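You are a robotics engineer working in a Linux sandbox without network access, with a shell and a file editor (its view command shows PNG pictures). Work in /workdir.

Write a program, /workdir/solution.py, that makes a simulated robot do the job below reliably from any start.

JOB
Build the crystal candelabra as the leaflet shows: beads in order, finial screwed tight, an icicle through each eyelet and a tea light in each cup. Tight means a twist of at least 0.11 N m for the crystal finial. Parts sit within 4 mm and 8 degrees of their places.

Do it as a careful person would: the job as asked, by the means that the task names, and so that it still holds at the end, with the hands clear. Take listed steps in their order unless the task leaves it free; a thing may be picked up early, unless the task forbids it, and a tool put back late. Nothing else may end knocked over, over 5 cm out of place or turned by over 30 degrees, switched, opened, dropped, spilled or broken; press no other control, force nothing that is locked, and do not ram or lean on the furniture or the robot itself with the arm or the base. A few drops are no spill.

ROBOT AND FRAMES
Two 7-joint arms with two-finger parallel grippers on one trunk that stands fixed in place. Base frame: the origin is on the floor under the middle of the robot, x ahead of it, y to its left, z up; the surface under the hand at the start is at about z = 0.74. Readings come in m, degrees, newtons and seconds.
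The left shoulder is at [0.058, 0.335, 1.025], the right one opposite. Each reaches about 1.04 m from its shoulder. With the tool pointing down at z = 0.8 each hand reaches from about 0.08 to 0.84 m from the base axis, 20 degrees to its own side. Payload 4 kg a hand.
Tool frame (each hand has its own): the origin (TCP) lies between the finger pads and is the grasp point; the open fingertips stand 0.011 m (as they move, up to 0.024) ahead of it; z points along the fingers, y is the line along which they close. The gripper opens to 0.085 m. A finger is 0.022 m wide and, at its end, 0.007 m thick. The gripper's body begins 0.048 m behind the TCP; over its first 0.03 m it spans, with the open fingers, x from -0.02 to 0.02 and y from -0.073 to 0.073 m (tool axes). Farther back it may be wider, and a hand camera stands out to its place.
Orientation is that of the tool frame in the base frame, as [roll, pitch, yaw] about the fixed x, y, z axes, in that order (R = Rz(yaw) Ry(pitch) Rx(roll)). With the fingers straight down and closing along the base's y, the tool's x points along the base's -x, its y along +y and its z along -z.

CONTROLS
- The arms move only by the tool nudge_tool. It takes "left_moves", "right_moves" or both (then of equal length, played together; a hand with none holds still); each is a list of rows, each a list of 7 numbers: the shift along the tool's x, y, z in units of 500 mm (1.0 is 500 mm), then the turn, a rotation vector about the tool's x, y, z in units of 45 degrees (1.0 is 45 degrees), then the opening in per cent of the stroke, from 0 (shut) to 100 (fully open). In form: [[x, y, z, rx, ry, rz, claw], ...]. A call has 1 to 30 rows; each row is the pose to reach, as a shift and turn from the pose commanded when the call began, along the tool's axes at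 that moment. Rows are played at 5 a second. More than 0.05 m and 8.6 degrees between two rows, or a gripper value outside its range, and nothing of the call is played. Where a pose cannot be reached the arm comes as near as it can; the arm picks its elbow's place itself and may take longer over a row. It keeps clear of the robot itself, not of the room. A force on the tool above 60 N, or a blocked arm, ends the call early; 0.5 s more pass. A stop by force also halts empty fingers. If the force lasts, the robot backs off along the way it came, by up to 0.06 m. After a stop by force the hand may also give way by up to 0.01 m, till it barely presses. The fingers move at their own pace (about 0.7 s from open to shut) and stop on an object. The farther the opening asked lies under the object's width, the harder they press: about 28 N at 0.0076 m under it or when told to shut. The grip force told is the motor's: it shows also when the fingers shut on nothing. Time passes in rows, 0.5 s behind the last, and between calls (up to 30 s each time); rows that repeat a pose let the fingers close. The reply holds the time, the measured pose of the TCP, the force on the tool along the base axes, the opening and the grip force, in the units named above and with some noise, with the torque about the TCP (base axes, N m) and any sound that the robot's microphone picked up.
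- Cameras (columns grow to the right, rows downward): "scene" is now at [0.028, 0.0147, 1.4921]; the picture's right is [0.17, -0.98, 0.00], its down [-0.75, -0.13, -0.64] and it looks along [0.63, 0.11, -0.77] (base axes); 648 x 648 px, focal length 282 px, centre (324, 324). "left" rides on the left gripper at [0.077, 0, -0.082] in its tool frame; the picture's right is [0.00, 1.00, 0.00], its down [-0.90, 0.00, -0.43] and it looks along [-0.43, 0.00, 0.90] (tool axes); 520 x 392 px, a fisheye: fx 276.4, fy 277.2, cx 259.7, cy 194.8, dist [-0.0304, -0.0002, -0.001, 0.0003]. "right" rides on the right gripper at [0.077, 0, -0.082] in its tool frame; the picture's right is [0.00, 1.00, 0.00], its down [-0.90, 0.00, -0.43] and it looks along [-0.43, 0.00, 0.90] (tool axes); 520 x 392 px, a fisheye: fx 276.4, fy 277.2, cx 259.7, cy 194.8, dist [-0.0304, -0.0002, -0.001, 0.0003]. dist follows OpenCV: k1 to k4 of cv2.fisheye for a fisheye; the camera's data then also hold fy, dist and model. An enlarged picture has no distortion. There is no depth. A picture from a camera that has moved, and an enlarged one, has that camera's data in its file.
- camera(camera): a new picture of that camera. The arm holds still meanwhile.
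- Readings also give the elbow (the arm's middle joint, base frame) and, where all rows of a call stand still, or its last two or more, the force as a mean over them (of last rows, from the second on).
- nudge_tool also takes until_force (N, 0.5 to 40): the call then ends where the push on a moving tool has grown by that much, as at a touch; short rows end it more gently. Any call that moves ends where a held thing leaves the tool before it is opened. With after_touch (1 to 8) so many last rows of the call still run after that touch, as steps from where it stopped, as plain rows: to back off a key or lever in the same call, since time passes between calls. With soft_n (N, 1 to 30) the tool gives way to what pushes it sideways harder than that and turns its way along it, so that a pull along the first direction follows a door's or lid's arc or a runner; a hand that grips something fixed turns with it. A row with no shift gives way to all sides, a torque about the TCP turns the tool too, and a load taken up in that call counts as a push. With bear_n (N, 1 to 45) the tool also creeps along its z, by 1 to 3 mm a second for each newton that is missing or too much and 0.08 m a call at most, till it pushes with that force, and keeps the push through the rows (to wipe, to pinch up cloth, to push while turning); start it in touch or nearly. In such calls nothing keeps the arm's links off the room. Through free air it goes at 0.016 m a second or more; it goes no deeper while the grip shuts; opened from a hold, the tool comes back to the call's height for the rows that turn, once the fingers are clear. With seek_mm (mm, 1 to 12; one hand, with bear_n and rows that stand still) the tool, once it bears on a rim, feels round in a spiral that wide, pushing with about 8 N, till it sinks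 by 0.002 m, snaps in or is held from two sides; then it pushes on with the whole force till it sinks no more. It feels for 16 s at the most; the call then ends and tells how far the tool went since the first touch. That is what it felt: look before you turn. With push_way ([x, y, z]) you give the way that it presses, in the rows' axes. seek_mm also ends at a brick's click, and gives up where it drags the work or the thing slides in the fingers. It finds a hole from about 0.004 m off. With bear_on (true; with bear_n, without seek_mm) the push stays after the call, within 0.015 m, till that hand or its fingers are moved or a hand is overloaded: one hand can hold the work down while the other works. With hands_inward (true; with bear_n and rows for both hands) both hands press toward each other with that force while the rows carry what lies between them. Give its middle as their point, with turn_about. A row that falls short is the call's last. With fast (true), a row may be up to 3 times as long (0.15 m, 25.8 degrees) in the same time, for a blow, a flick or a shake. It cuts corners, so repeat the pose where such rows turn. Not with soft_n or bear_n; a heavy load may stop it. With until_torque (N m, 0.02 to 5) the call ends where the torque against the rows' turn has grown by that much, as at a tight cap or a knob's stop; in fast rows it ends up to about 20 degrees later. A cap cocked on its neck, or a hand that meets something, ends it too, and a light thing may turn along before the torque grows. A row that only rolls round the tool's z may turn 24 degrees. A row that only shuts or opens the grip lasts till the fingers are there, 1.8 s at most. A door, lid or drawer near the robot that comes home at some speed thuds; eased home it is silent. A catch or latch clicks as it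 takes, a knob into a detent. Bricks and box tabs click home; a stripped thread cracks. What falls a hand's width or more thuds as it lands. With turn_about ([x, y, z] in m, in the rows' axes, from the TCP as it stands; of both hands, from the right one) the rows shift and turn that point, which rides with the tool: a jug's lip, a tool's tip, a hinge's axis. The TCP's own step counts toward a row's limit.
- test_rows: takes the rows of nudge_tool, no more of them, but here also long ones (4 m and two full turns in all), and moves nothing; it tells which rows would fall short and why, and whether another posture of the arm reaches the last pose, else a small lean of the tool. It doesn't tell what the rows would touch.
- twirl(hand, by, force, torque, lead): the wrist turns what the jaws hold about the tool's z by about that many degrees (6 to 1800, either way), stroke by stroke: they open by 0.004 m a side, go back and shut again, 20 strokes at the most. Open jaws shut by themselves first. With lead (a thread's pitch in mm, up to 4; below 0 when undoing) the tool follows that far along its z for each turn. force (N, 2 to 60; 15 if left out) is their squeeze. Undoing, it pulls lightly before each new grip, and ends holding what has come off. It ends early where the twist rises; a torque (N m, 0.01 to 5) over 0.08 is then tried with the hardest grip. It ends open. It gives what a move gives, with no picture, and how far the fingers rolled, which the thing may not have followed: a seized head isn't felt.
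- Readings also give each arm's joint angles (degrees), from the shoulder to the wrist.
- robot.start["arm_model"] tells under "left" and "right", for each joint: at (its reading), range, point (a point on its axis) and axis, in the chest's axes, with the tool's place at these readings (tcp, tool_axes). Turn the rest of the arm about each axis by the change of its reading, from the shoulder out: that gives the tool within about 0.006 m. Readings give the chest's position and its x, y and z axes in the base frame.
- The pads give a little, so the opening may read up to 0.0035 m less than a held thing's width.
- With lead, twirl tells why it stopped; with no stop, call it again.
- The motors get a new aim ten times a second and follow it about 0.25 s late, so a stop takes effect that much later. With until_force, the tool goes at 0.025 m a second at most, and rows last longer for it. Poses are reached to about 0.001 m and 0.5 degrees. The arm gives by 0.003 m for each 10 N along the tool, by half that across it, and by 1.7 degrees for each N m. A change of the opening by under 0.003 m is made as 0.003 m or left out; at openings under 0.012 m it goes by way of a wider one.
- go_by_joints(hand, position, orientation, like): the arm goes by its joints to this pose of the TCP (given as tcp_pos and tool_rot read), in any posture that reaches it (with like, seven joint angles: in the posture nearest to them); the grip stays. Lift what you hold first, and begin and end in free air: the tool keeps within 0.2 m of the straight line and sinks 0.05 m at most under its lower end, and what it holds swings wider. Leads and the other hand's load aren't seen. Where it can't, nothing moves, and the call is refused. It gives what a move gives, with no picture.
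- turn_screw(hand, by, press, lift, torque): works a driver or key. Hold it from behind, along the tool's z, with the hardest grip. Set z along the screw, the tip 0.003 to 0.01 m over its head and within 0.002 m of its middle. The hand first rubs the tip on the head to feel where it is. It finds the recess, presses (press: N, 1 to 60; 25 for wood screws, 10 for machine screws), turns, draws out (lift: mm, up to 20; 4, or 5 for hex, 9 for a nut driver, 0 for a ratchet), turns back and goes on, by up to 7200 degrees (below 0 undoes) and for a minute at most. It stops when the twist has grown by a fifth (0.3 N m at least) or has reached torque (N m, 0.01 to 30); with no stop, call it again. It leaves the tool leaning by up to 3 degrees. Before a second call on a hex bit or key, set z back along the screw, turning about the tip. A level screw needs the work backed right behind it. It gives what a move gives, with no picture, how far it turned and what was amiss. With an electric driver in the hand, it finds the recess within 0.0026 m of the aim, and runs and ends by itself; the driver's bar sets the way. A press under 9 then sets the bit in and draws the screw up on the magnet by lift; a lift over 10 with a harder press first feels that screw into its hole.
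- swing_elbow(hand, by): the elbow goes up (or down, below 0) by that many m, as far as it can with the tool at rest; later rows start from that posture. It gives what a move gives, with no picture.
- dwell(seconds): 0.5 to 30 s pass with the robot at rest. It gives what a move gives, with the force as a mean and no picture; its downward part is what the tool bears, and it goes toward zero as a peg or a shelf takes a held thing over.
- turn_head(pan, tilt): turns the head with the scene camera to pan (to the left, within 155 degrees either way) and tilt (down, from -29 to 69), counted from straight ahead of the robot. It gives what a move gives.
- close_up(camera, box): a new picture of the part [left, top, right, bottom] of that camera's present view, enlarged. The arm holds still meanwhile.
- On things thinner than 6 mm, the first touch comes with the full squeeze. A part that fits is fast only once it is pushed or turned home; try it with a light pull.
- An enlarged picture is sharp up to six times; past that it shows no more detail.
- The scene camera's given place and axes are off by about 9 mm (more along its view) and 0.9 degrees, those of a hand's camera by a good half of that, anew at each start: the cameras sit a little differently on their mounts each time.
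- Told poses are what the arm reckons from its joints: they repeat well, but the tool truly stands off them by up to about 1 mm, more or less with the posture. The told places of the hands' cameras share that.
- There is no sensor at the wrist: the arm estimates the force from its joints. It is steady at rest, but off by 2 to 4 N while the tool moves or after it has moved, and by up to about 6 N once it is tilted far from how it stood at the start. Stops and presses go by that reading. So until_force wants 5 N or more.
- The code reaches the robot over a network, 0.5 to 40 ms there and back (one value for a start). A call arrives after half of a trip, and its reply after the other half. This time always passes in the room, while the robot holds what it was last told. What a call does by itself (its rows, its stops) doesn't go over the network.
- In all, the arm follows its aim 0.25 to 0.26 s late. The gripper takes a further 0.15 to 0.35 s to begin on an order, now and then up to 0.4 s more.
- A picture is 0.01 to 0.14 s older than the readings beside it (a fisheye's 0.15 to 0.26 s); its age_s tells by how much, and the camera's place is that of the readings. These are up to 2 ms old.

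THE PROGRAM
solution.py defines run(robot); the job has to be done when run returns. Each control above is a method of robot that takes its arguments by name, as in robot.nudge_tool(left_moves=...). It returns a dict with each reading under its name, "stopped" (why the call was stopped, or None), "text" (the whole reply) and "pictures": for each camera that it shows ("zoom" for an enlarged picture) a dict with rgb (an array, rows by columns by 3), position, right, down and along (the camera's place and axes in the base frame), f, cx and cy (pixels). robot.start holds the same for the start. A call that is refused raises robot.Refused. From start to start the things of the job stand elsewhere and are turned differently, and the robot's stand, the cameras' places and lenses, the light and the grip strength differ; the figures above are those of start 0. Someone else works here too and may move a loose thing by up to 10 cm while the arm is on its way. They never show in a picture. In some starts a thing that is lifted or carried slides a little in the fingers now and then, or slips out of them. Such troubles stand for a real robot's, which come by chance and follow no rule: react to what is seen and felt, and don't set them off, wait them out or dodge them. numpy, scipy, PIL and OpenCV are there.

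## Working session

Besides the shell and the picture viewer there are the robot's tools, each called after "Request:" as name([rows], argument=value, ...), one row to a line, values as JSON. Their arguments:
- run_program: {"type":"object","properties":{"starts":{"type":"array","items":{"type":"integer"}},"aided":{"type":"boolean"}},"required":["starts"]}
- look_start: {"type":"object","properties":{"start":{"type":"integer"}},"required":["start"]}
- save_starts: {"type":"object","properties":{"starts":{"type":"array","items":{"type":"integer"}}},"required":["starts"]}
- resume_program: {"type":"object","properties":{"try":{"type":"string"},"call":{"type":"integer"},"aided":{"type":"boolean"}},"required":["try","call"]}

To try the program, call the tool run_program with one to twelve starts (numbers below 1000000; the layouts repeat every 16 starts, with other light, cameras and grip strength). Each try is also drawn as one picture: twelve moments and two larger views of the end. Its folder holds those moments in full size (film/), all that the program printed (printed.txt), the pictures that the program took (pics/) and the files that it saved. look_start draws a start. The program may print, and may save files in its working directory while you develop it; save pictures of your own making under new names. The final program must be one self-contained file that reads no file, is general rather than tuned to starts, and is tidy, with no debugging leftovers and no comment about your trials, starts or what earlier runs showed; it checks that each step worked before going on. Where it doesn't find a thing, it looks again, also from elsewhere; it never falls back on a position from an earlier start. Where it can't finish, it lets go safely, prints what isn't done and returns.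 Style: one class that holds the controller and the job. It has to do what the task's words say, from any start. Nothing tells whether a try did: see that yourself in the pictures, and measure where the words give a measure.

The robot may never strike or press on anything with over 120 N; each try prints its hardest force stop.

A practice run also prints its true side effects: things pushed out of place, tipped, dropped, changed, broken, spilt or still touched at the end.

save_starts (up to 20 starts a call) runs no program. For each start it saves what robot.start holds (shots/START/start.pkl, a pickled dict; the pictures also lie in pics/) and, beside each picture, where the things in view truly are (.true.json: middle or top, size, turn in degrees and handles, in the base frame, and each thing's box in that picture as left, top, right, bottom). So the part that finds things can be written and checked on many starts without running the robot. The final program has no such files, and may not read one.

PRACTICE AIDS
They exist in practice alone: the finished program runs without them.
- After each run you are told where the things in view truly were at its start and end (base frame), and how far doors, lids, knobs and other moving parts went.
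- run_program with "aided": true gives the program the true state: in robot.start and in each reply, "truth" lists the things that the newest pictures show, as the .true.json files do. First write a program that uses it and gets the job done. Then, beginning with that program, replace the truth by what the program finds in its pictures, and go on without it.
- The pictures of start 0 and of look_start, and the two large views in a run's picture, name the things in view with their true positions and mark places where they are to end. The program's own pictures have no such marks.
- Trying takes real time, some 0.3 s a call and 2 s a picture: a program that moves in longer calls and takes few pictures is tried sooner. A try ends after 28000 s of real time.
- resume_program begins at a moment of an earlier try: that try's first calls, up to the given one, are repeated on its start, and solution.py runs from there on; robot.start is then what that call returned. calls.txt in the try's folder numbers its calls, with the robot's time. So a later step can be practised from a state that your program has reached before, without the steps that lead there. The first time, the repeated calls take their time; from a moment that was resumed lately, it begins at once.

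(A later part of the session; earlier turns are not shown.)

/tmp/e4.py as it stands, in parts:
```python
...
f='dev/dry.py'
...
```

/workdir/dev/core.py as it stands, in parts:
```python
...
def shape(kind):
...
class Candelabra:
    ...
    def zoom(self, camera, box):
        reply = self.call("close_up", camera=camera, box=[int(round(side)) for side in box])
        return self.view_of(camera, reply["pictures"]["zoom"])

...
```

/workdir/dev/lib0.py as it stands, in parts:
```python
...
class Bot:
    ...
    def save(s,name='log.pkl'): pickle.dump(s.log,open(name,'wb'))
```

View /tmp/endcheck/end0.png

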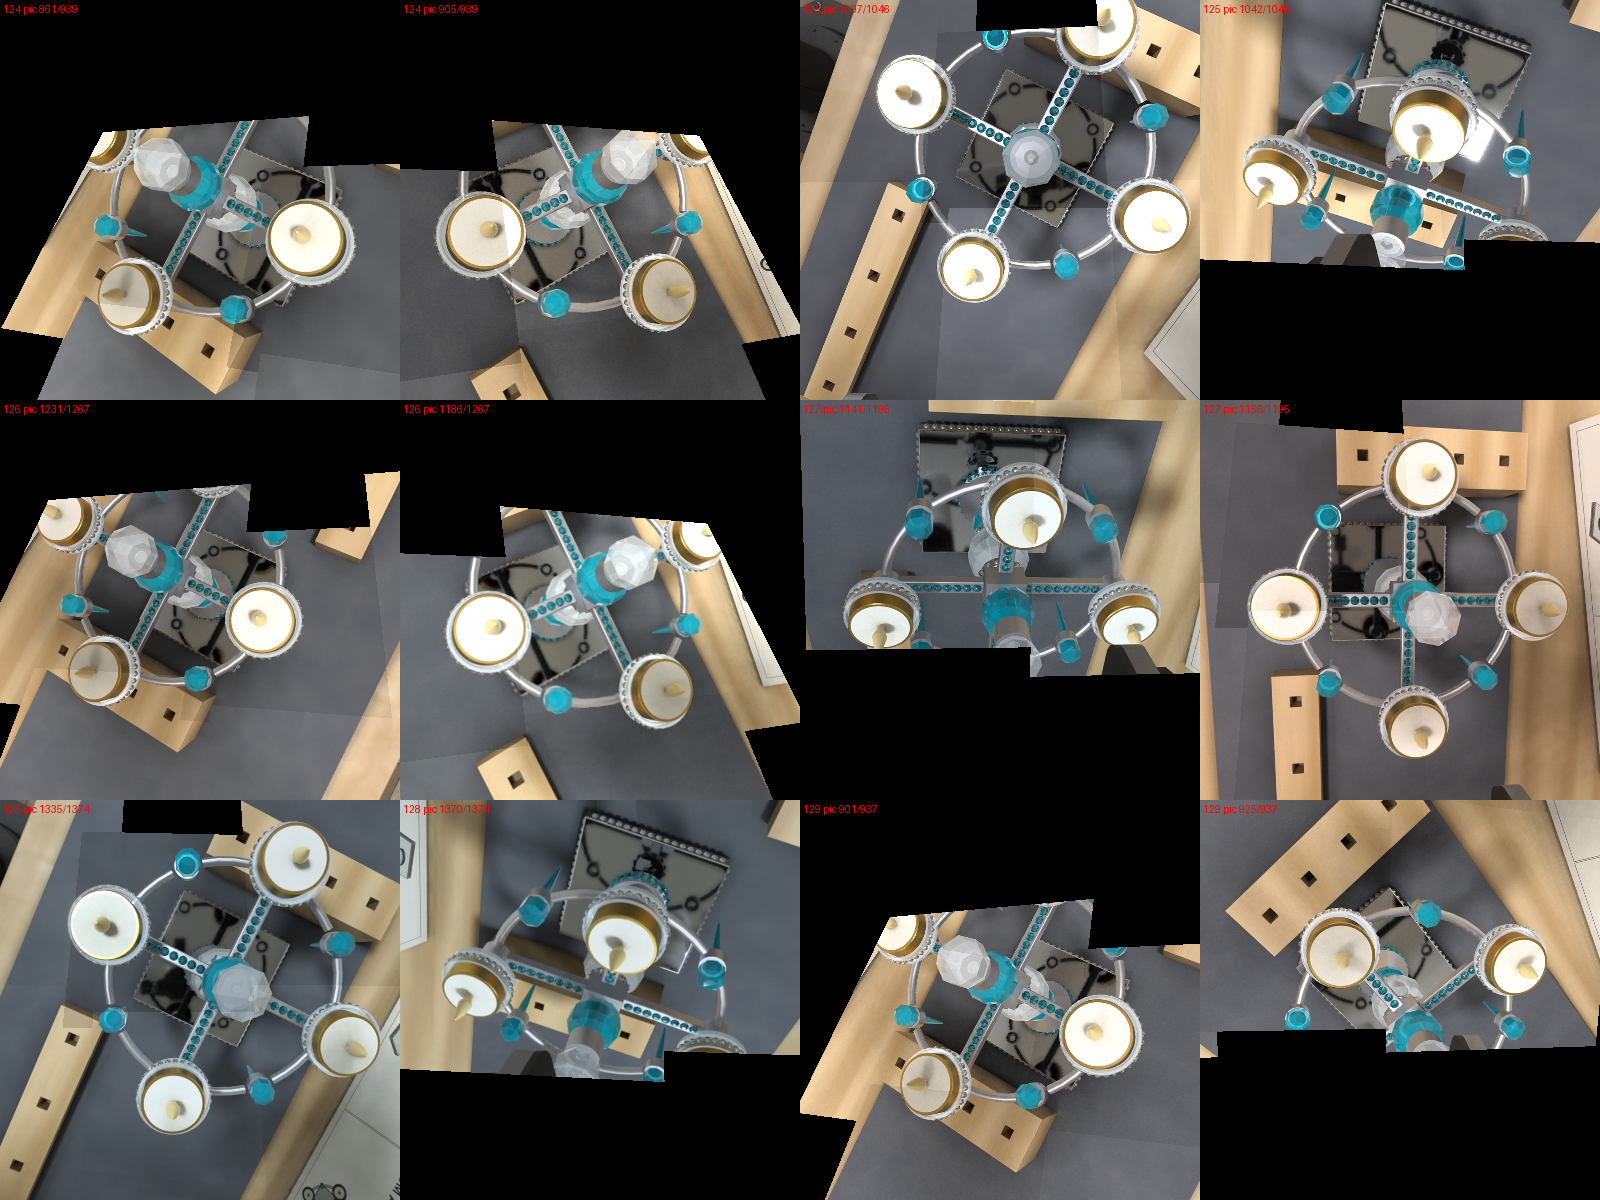

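View /tmp/endcheck/end1.png

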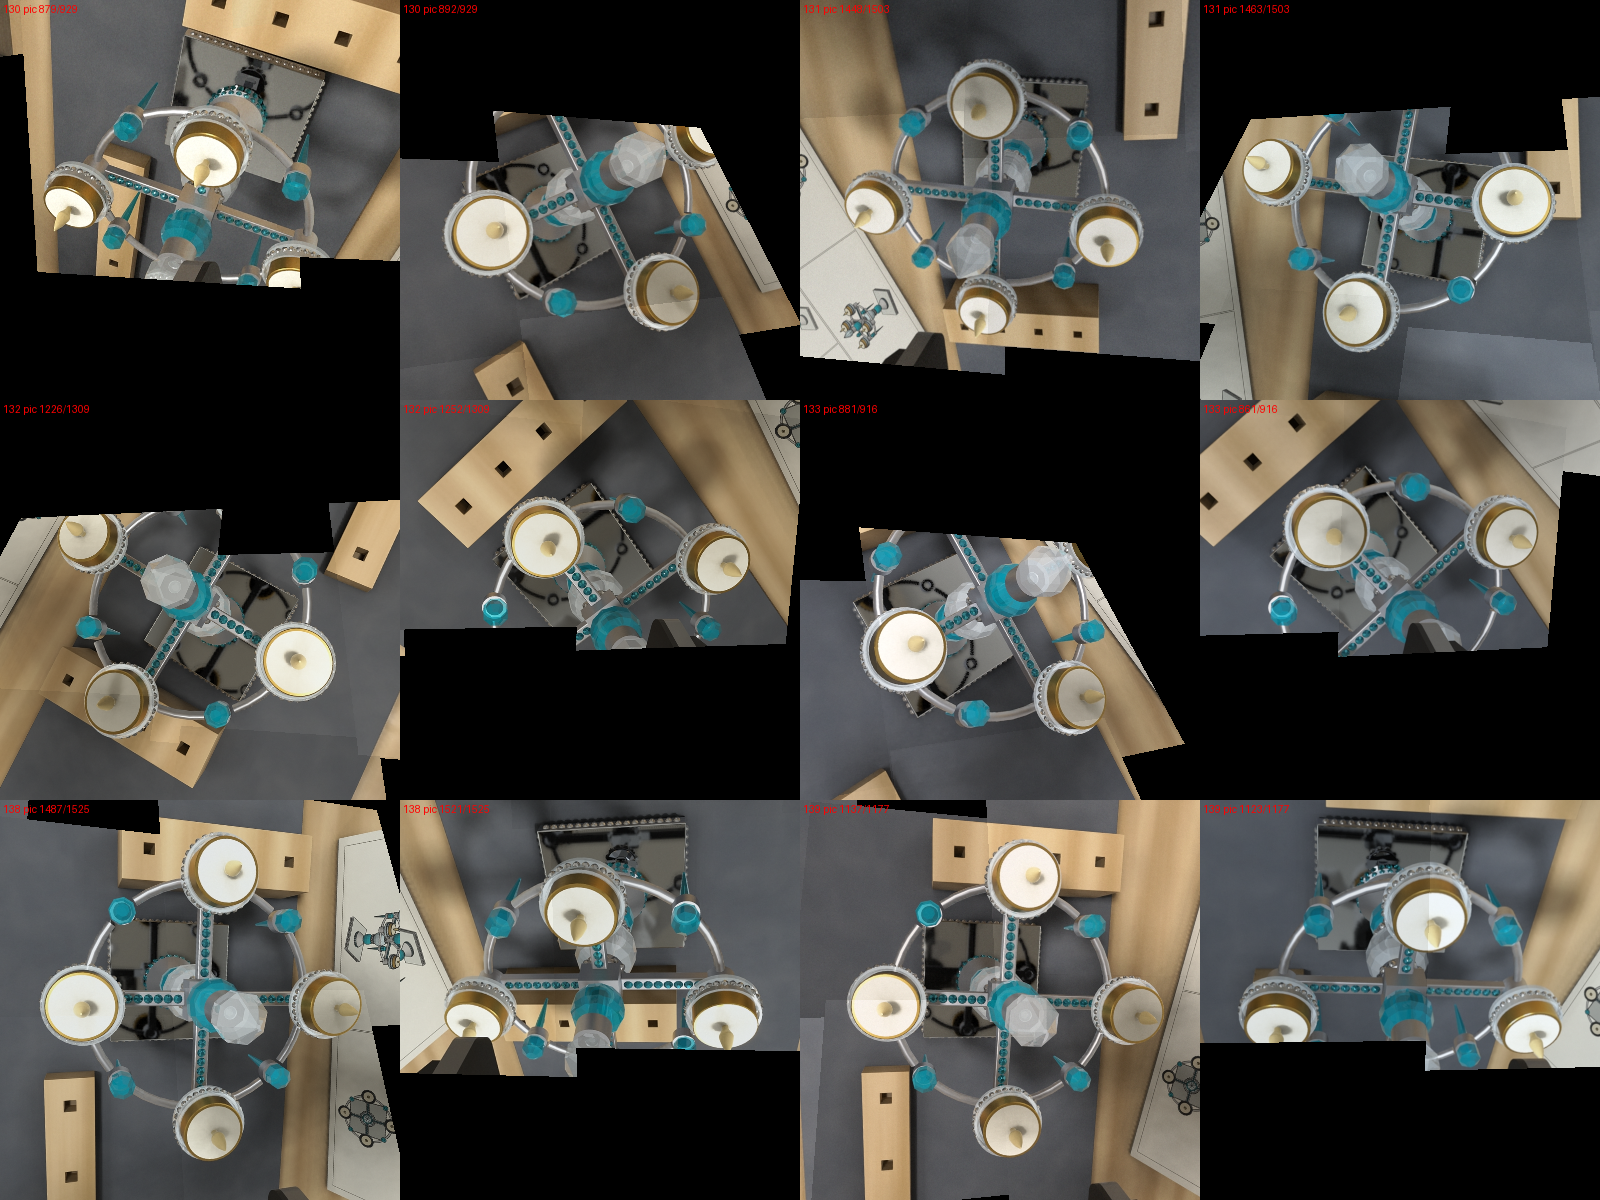

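```bash
cd /workdir; python3 - <<'E'
import glob, os, json, numpy as np, cv2
from PIL import Image, ImageDraw
def load(f):
    j=json.load(open(f[:-4]+'.json')); j['rgb']=np.array(Image.open(f).convert('RGB')); j['n']=int(os.path.basename(f).split('_')[0]); return j
def teal(im):
    h=cv2.cvtColor(im,cv2.COLOR_RGB2HSV); return (h[...,0]>82)&(h[...,0]<102)&(h[...,1]>170)&(h[...,2]>70)
N=266
S=Image.new('RGB',(6*N,6*N))
for row,s in enumerate(['124','126','129','130','132','133']):
    d=glob.glob(f'runs/04[67]_start{s}')[0]
    fs=sorted(glob.glob(d+'/pics/*zoom.png'), key=lambda p:int(os.path.basename(p).split('_')[0]))[-110:]
    P=[load(f) for f in fs]; groups=[]
    for p in P:
        if groups and np.linalg.norm(np.array(p['position'])-groups[-1][0]['position'])<0.003: groups[-1].append(p)
        else: groups.append([p])
    pts=[]
    for p in P:
        v,u=np.nonzero(teal(p['rgb']))
        r=np.outer((u-p['cx'])/p['f'],p['right'])+np.outer((v-p['cy'])/p['f'],p['down'])+np.array(p['along'])
        pts.append(p['position']+r*((0.9-p['position'][2])/r[:,2:3]))
    c=np.median(np.vstack(pts),0)
    u,v=np.meshgrid(np.linspace(-.125,.125,N),np.linspace(-.125,.125,N))
    X=np.stack([c[0]-v,c[1]-u,np.full_like(u,0.905)],-1); views=[]
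    for g in groups:
        im=np.zeros((N,N,3),np.uint8); cov=np.zeros((N,N),bool)
        for p in g:
            R=X-p['position']; z=R@p['along']; x=(R@p['right'])/z*p['f']+p['cx']; y=(R@p['down'])/z*p['f']+p['cy']
            H,W=p['rgb'].shape[:2]; m=(z>0)&(x>=0)&(x<W-1)&(y>=0)&(y<H-1)
            im[m]=cv2.remap(p['rgb'],x.astype('f4'),y.astype('f4'),cv2.INTER_LINEAR)[m]; cov|=m
        views.append((cov,g[0]['n'],im))
    w=(np.hypot(u,v)<0.11)*1.0
    for col in range(5):
        k=max(range(len(views)),key=lambda i:(views[i][0]*w).sum()*(1+views[i][1]/300)); cov,n,im=views.pop(k); w=np.where(cov,w*0.3,w)
        I=Image.fromarray(im); ImageDraw.Draw(I).text((3,3),f"{s} pic {n}/{P[-1]['n']}",fill=(255,0,0)); S.paste(I,(col*N,row*N))
    e=np.array(Image.open(sorted(glob.glob(d+'/film/*.png'))[-1]).convert('RGB'))
    S.paste(Image.fromarray(e[115:245,255:385]).resize((N,N),Image.LANCZOS),(5*N,row*N))
S.save('/tmp/endcheck/rest.png')
E
```

```text
(no output)
```

View /tmp/endcheck/rest.png

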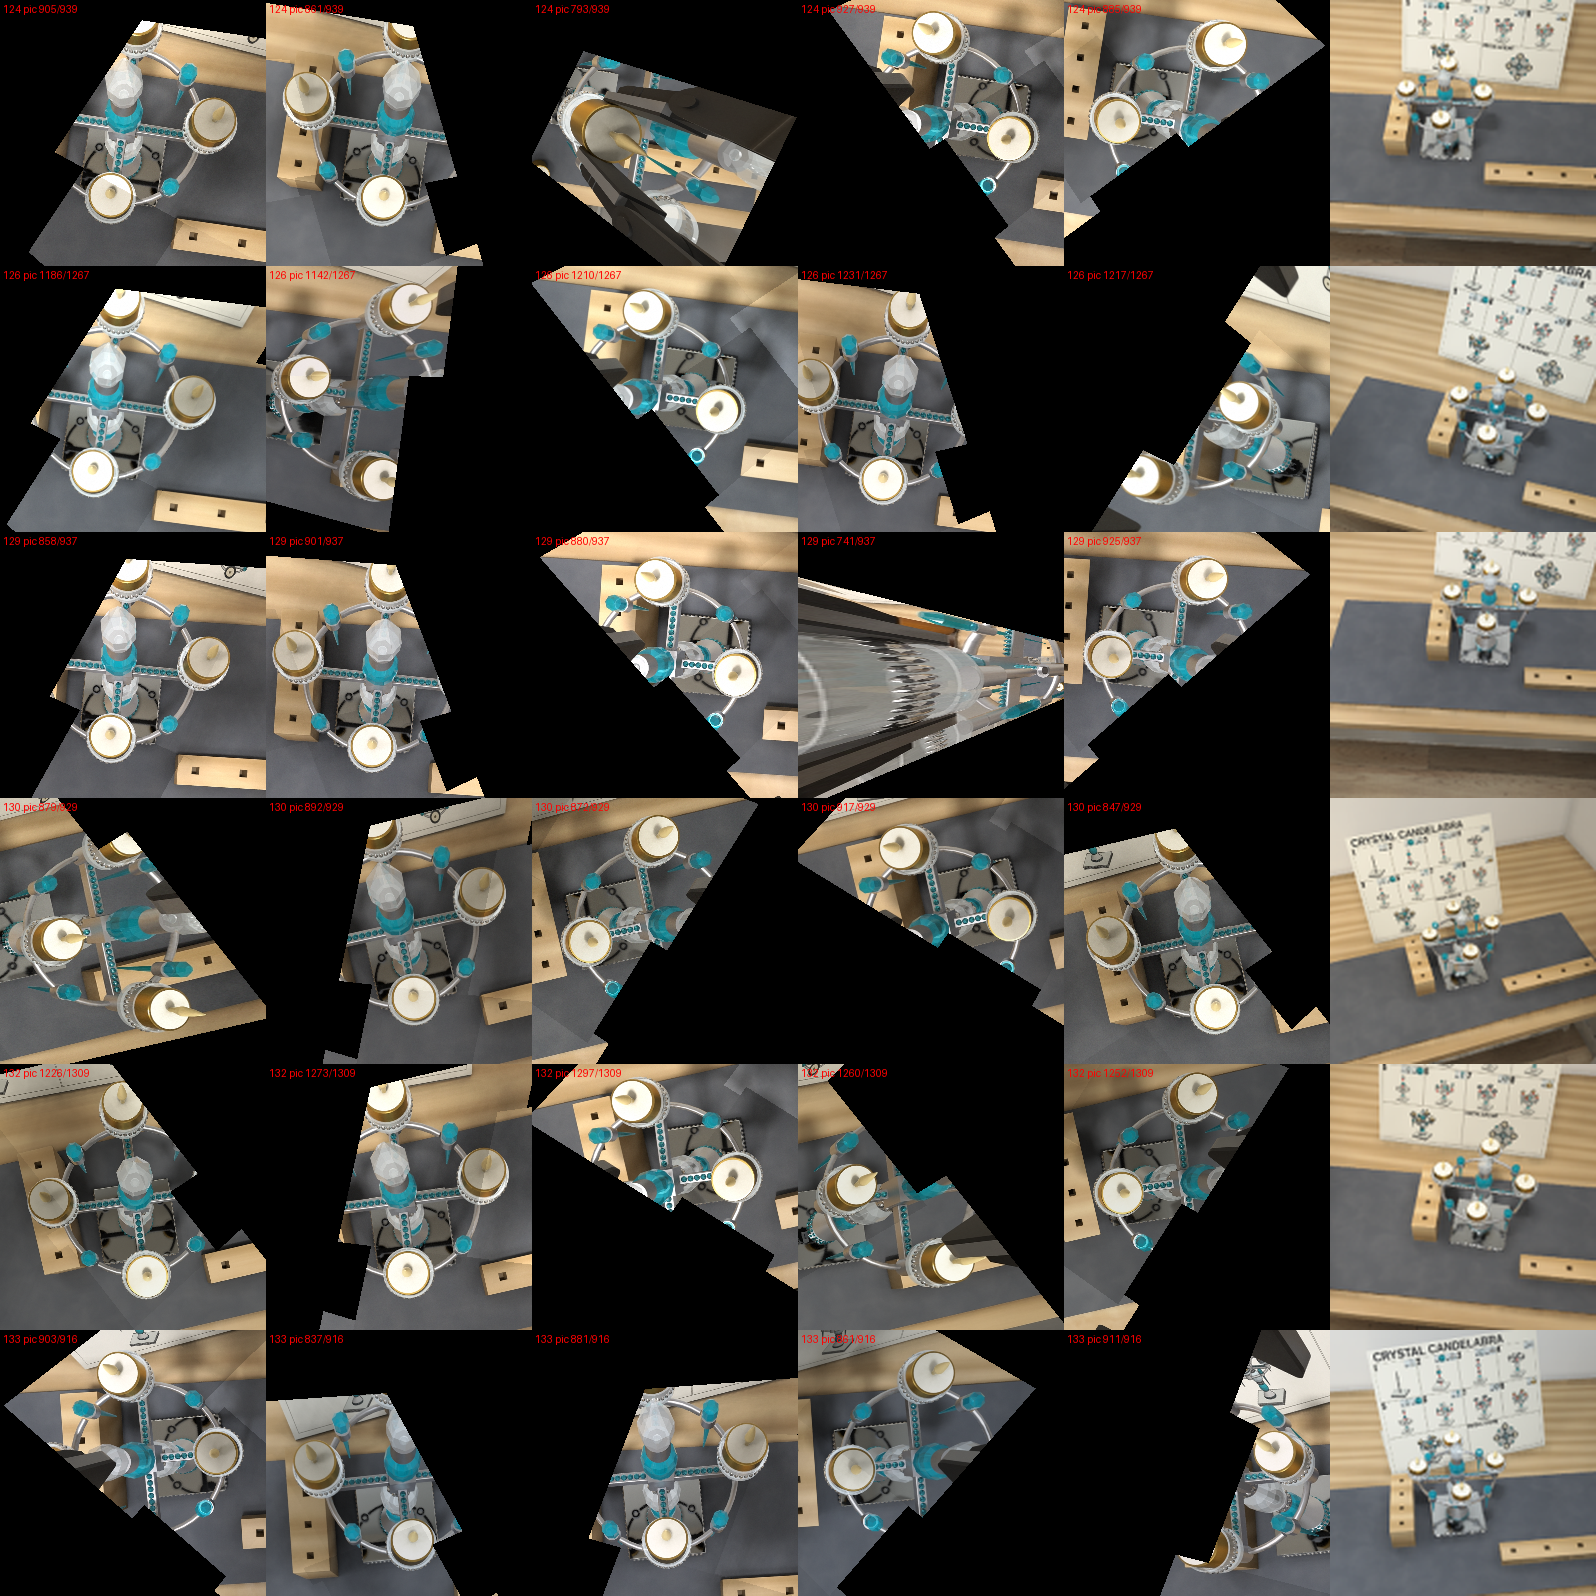

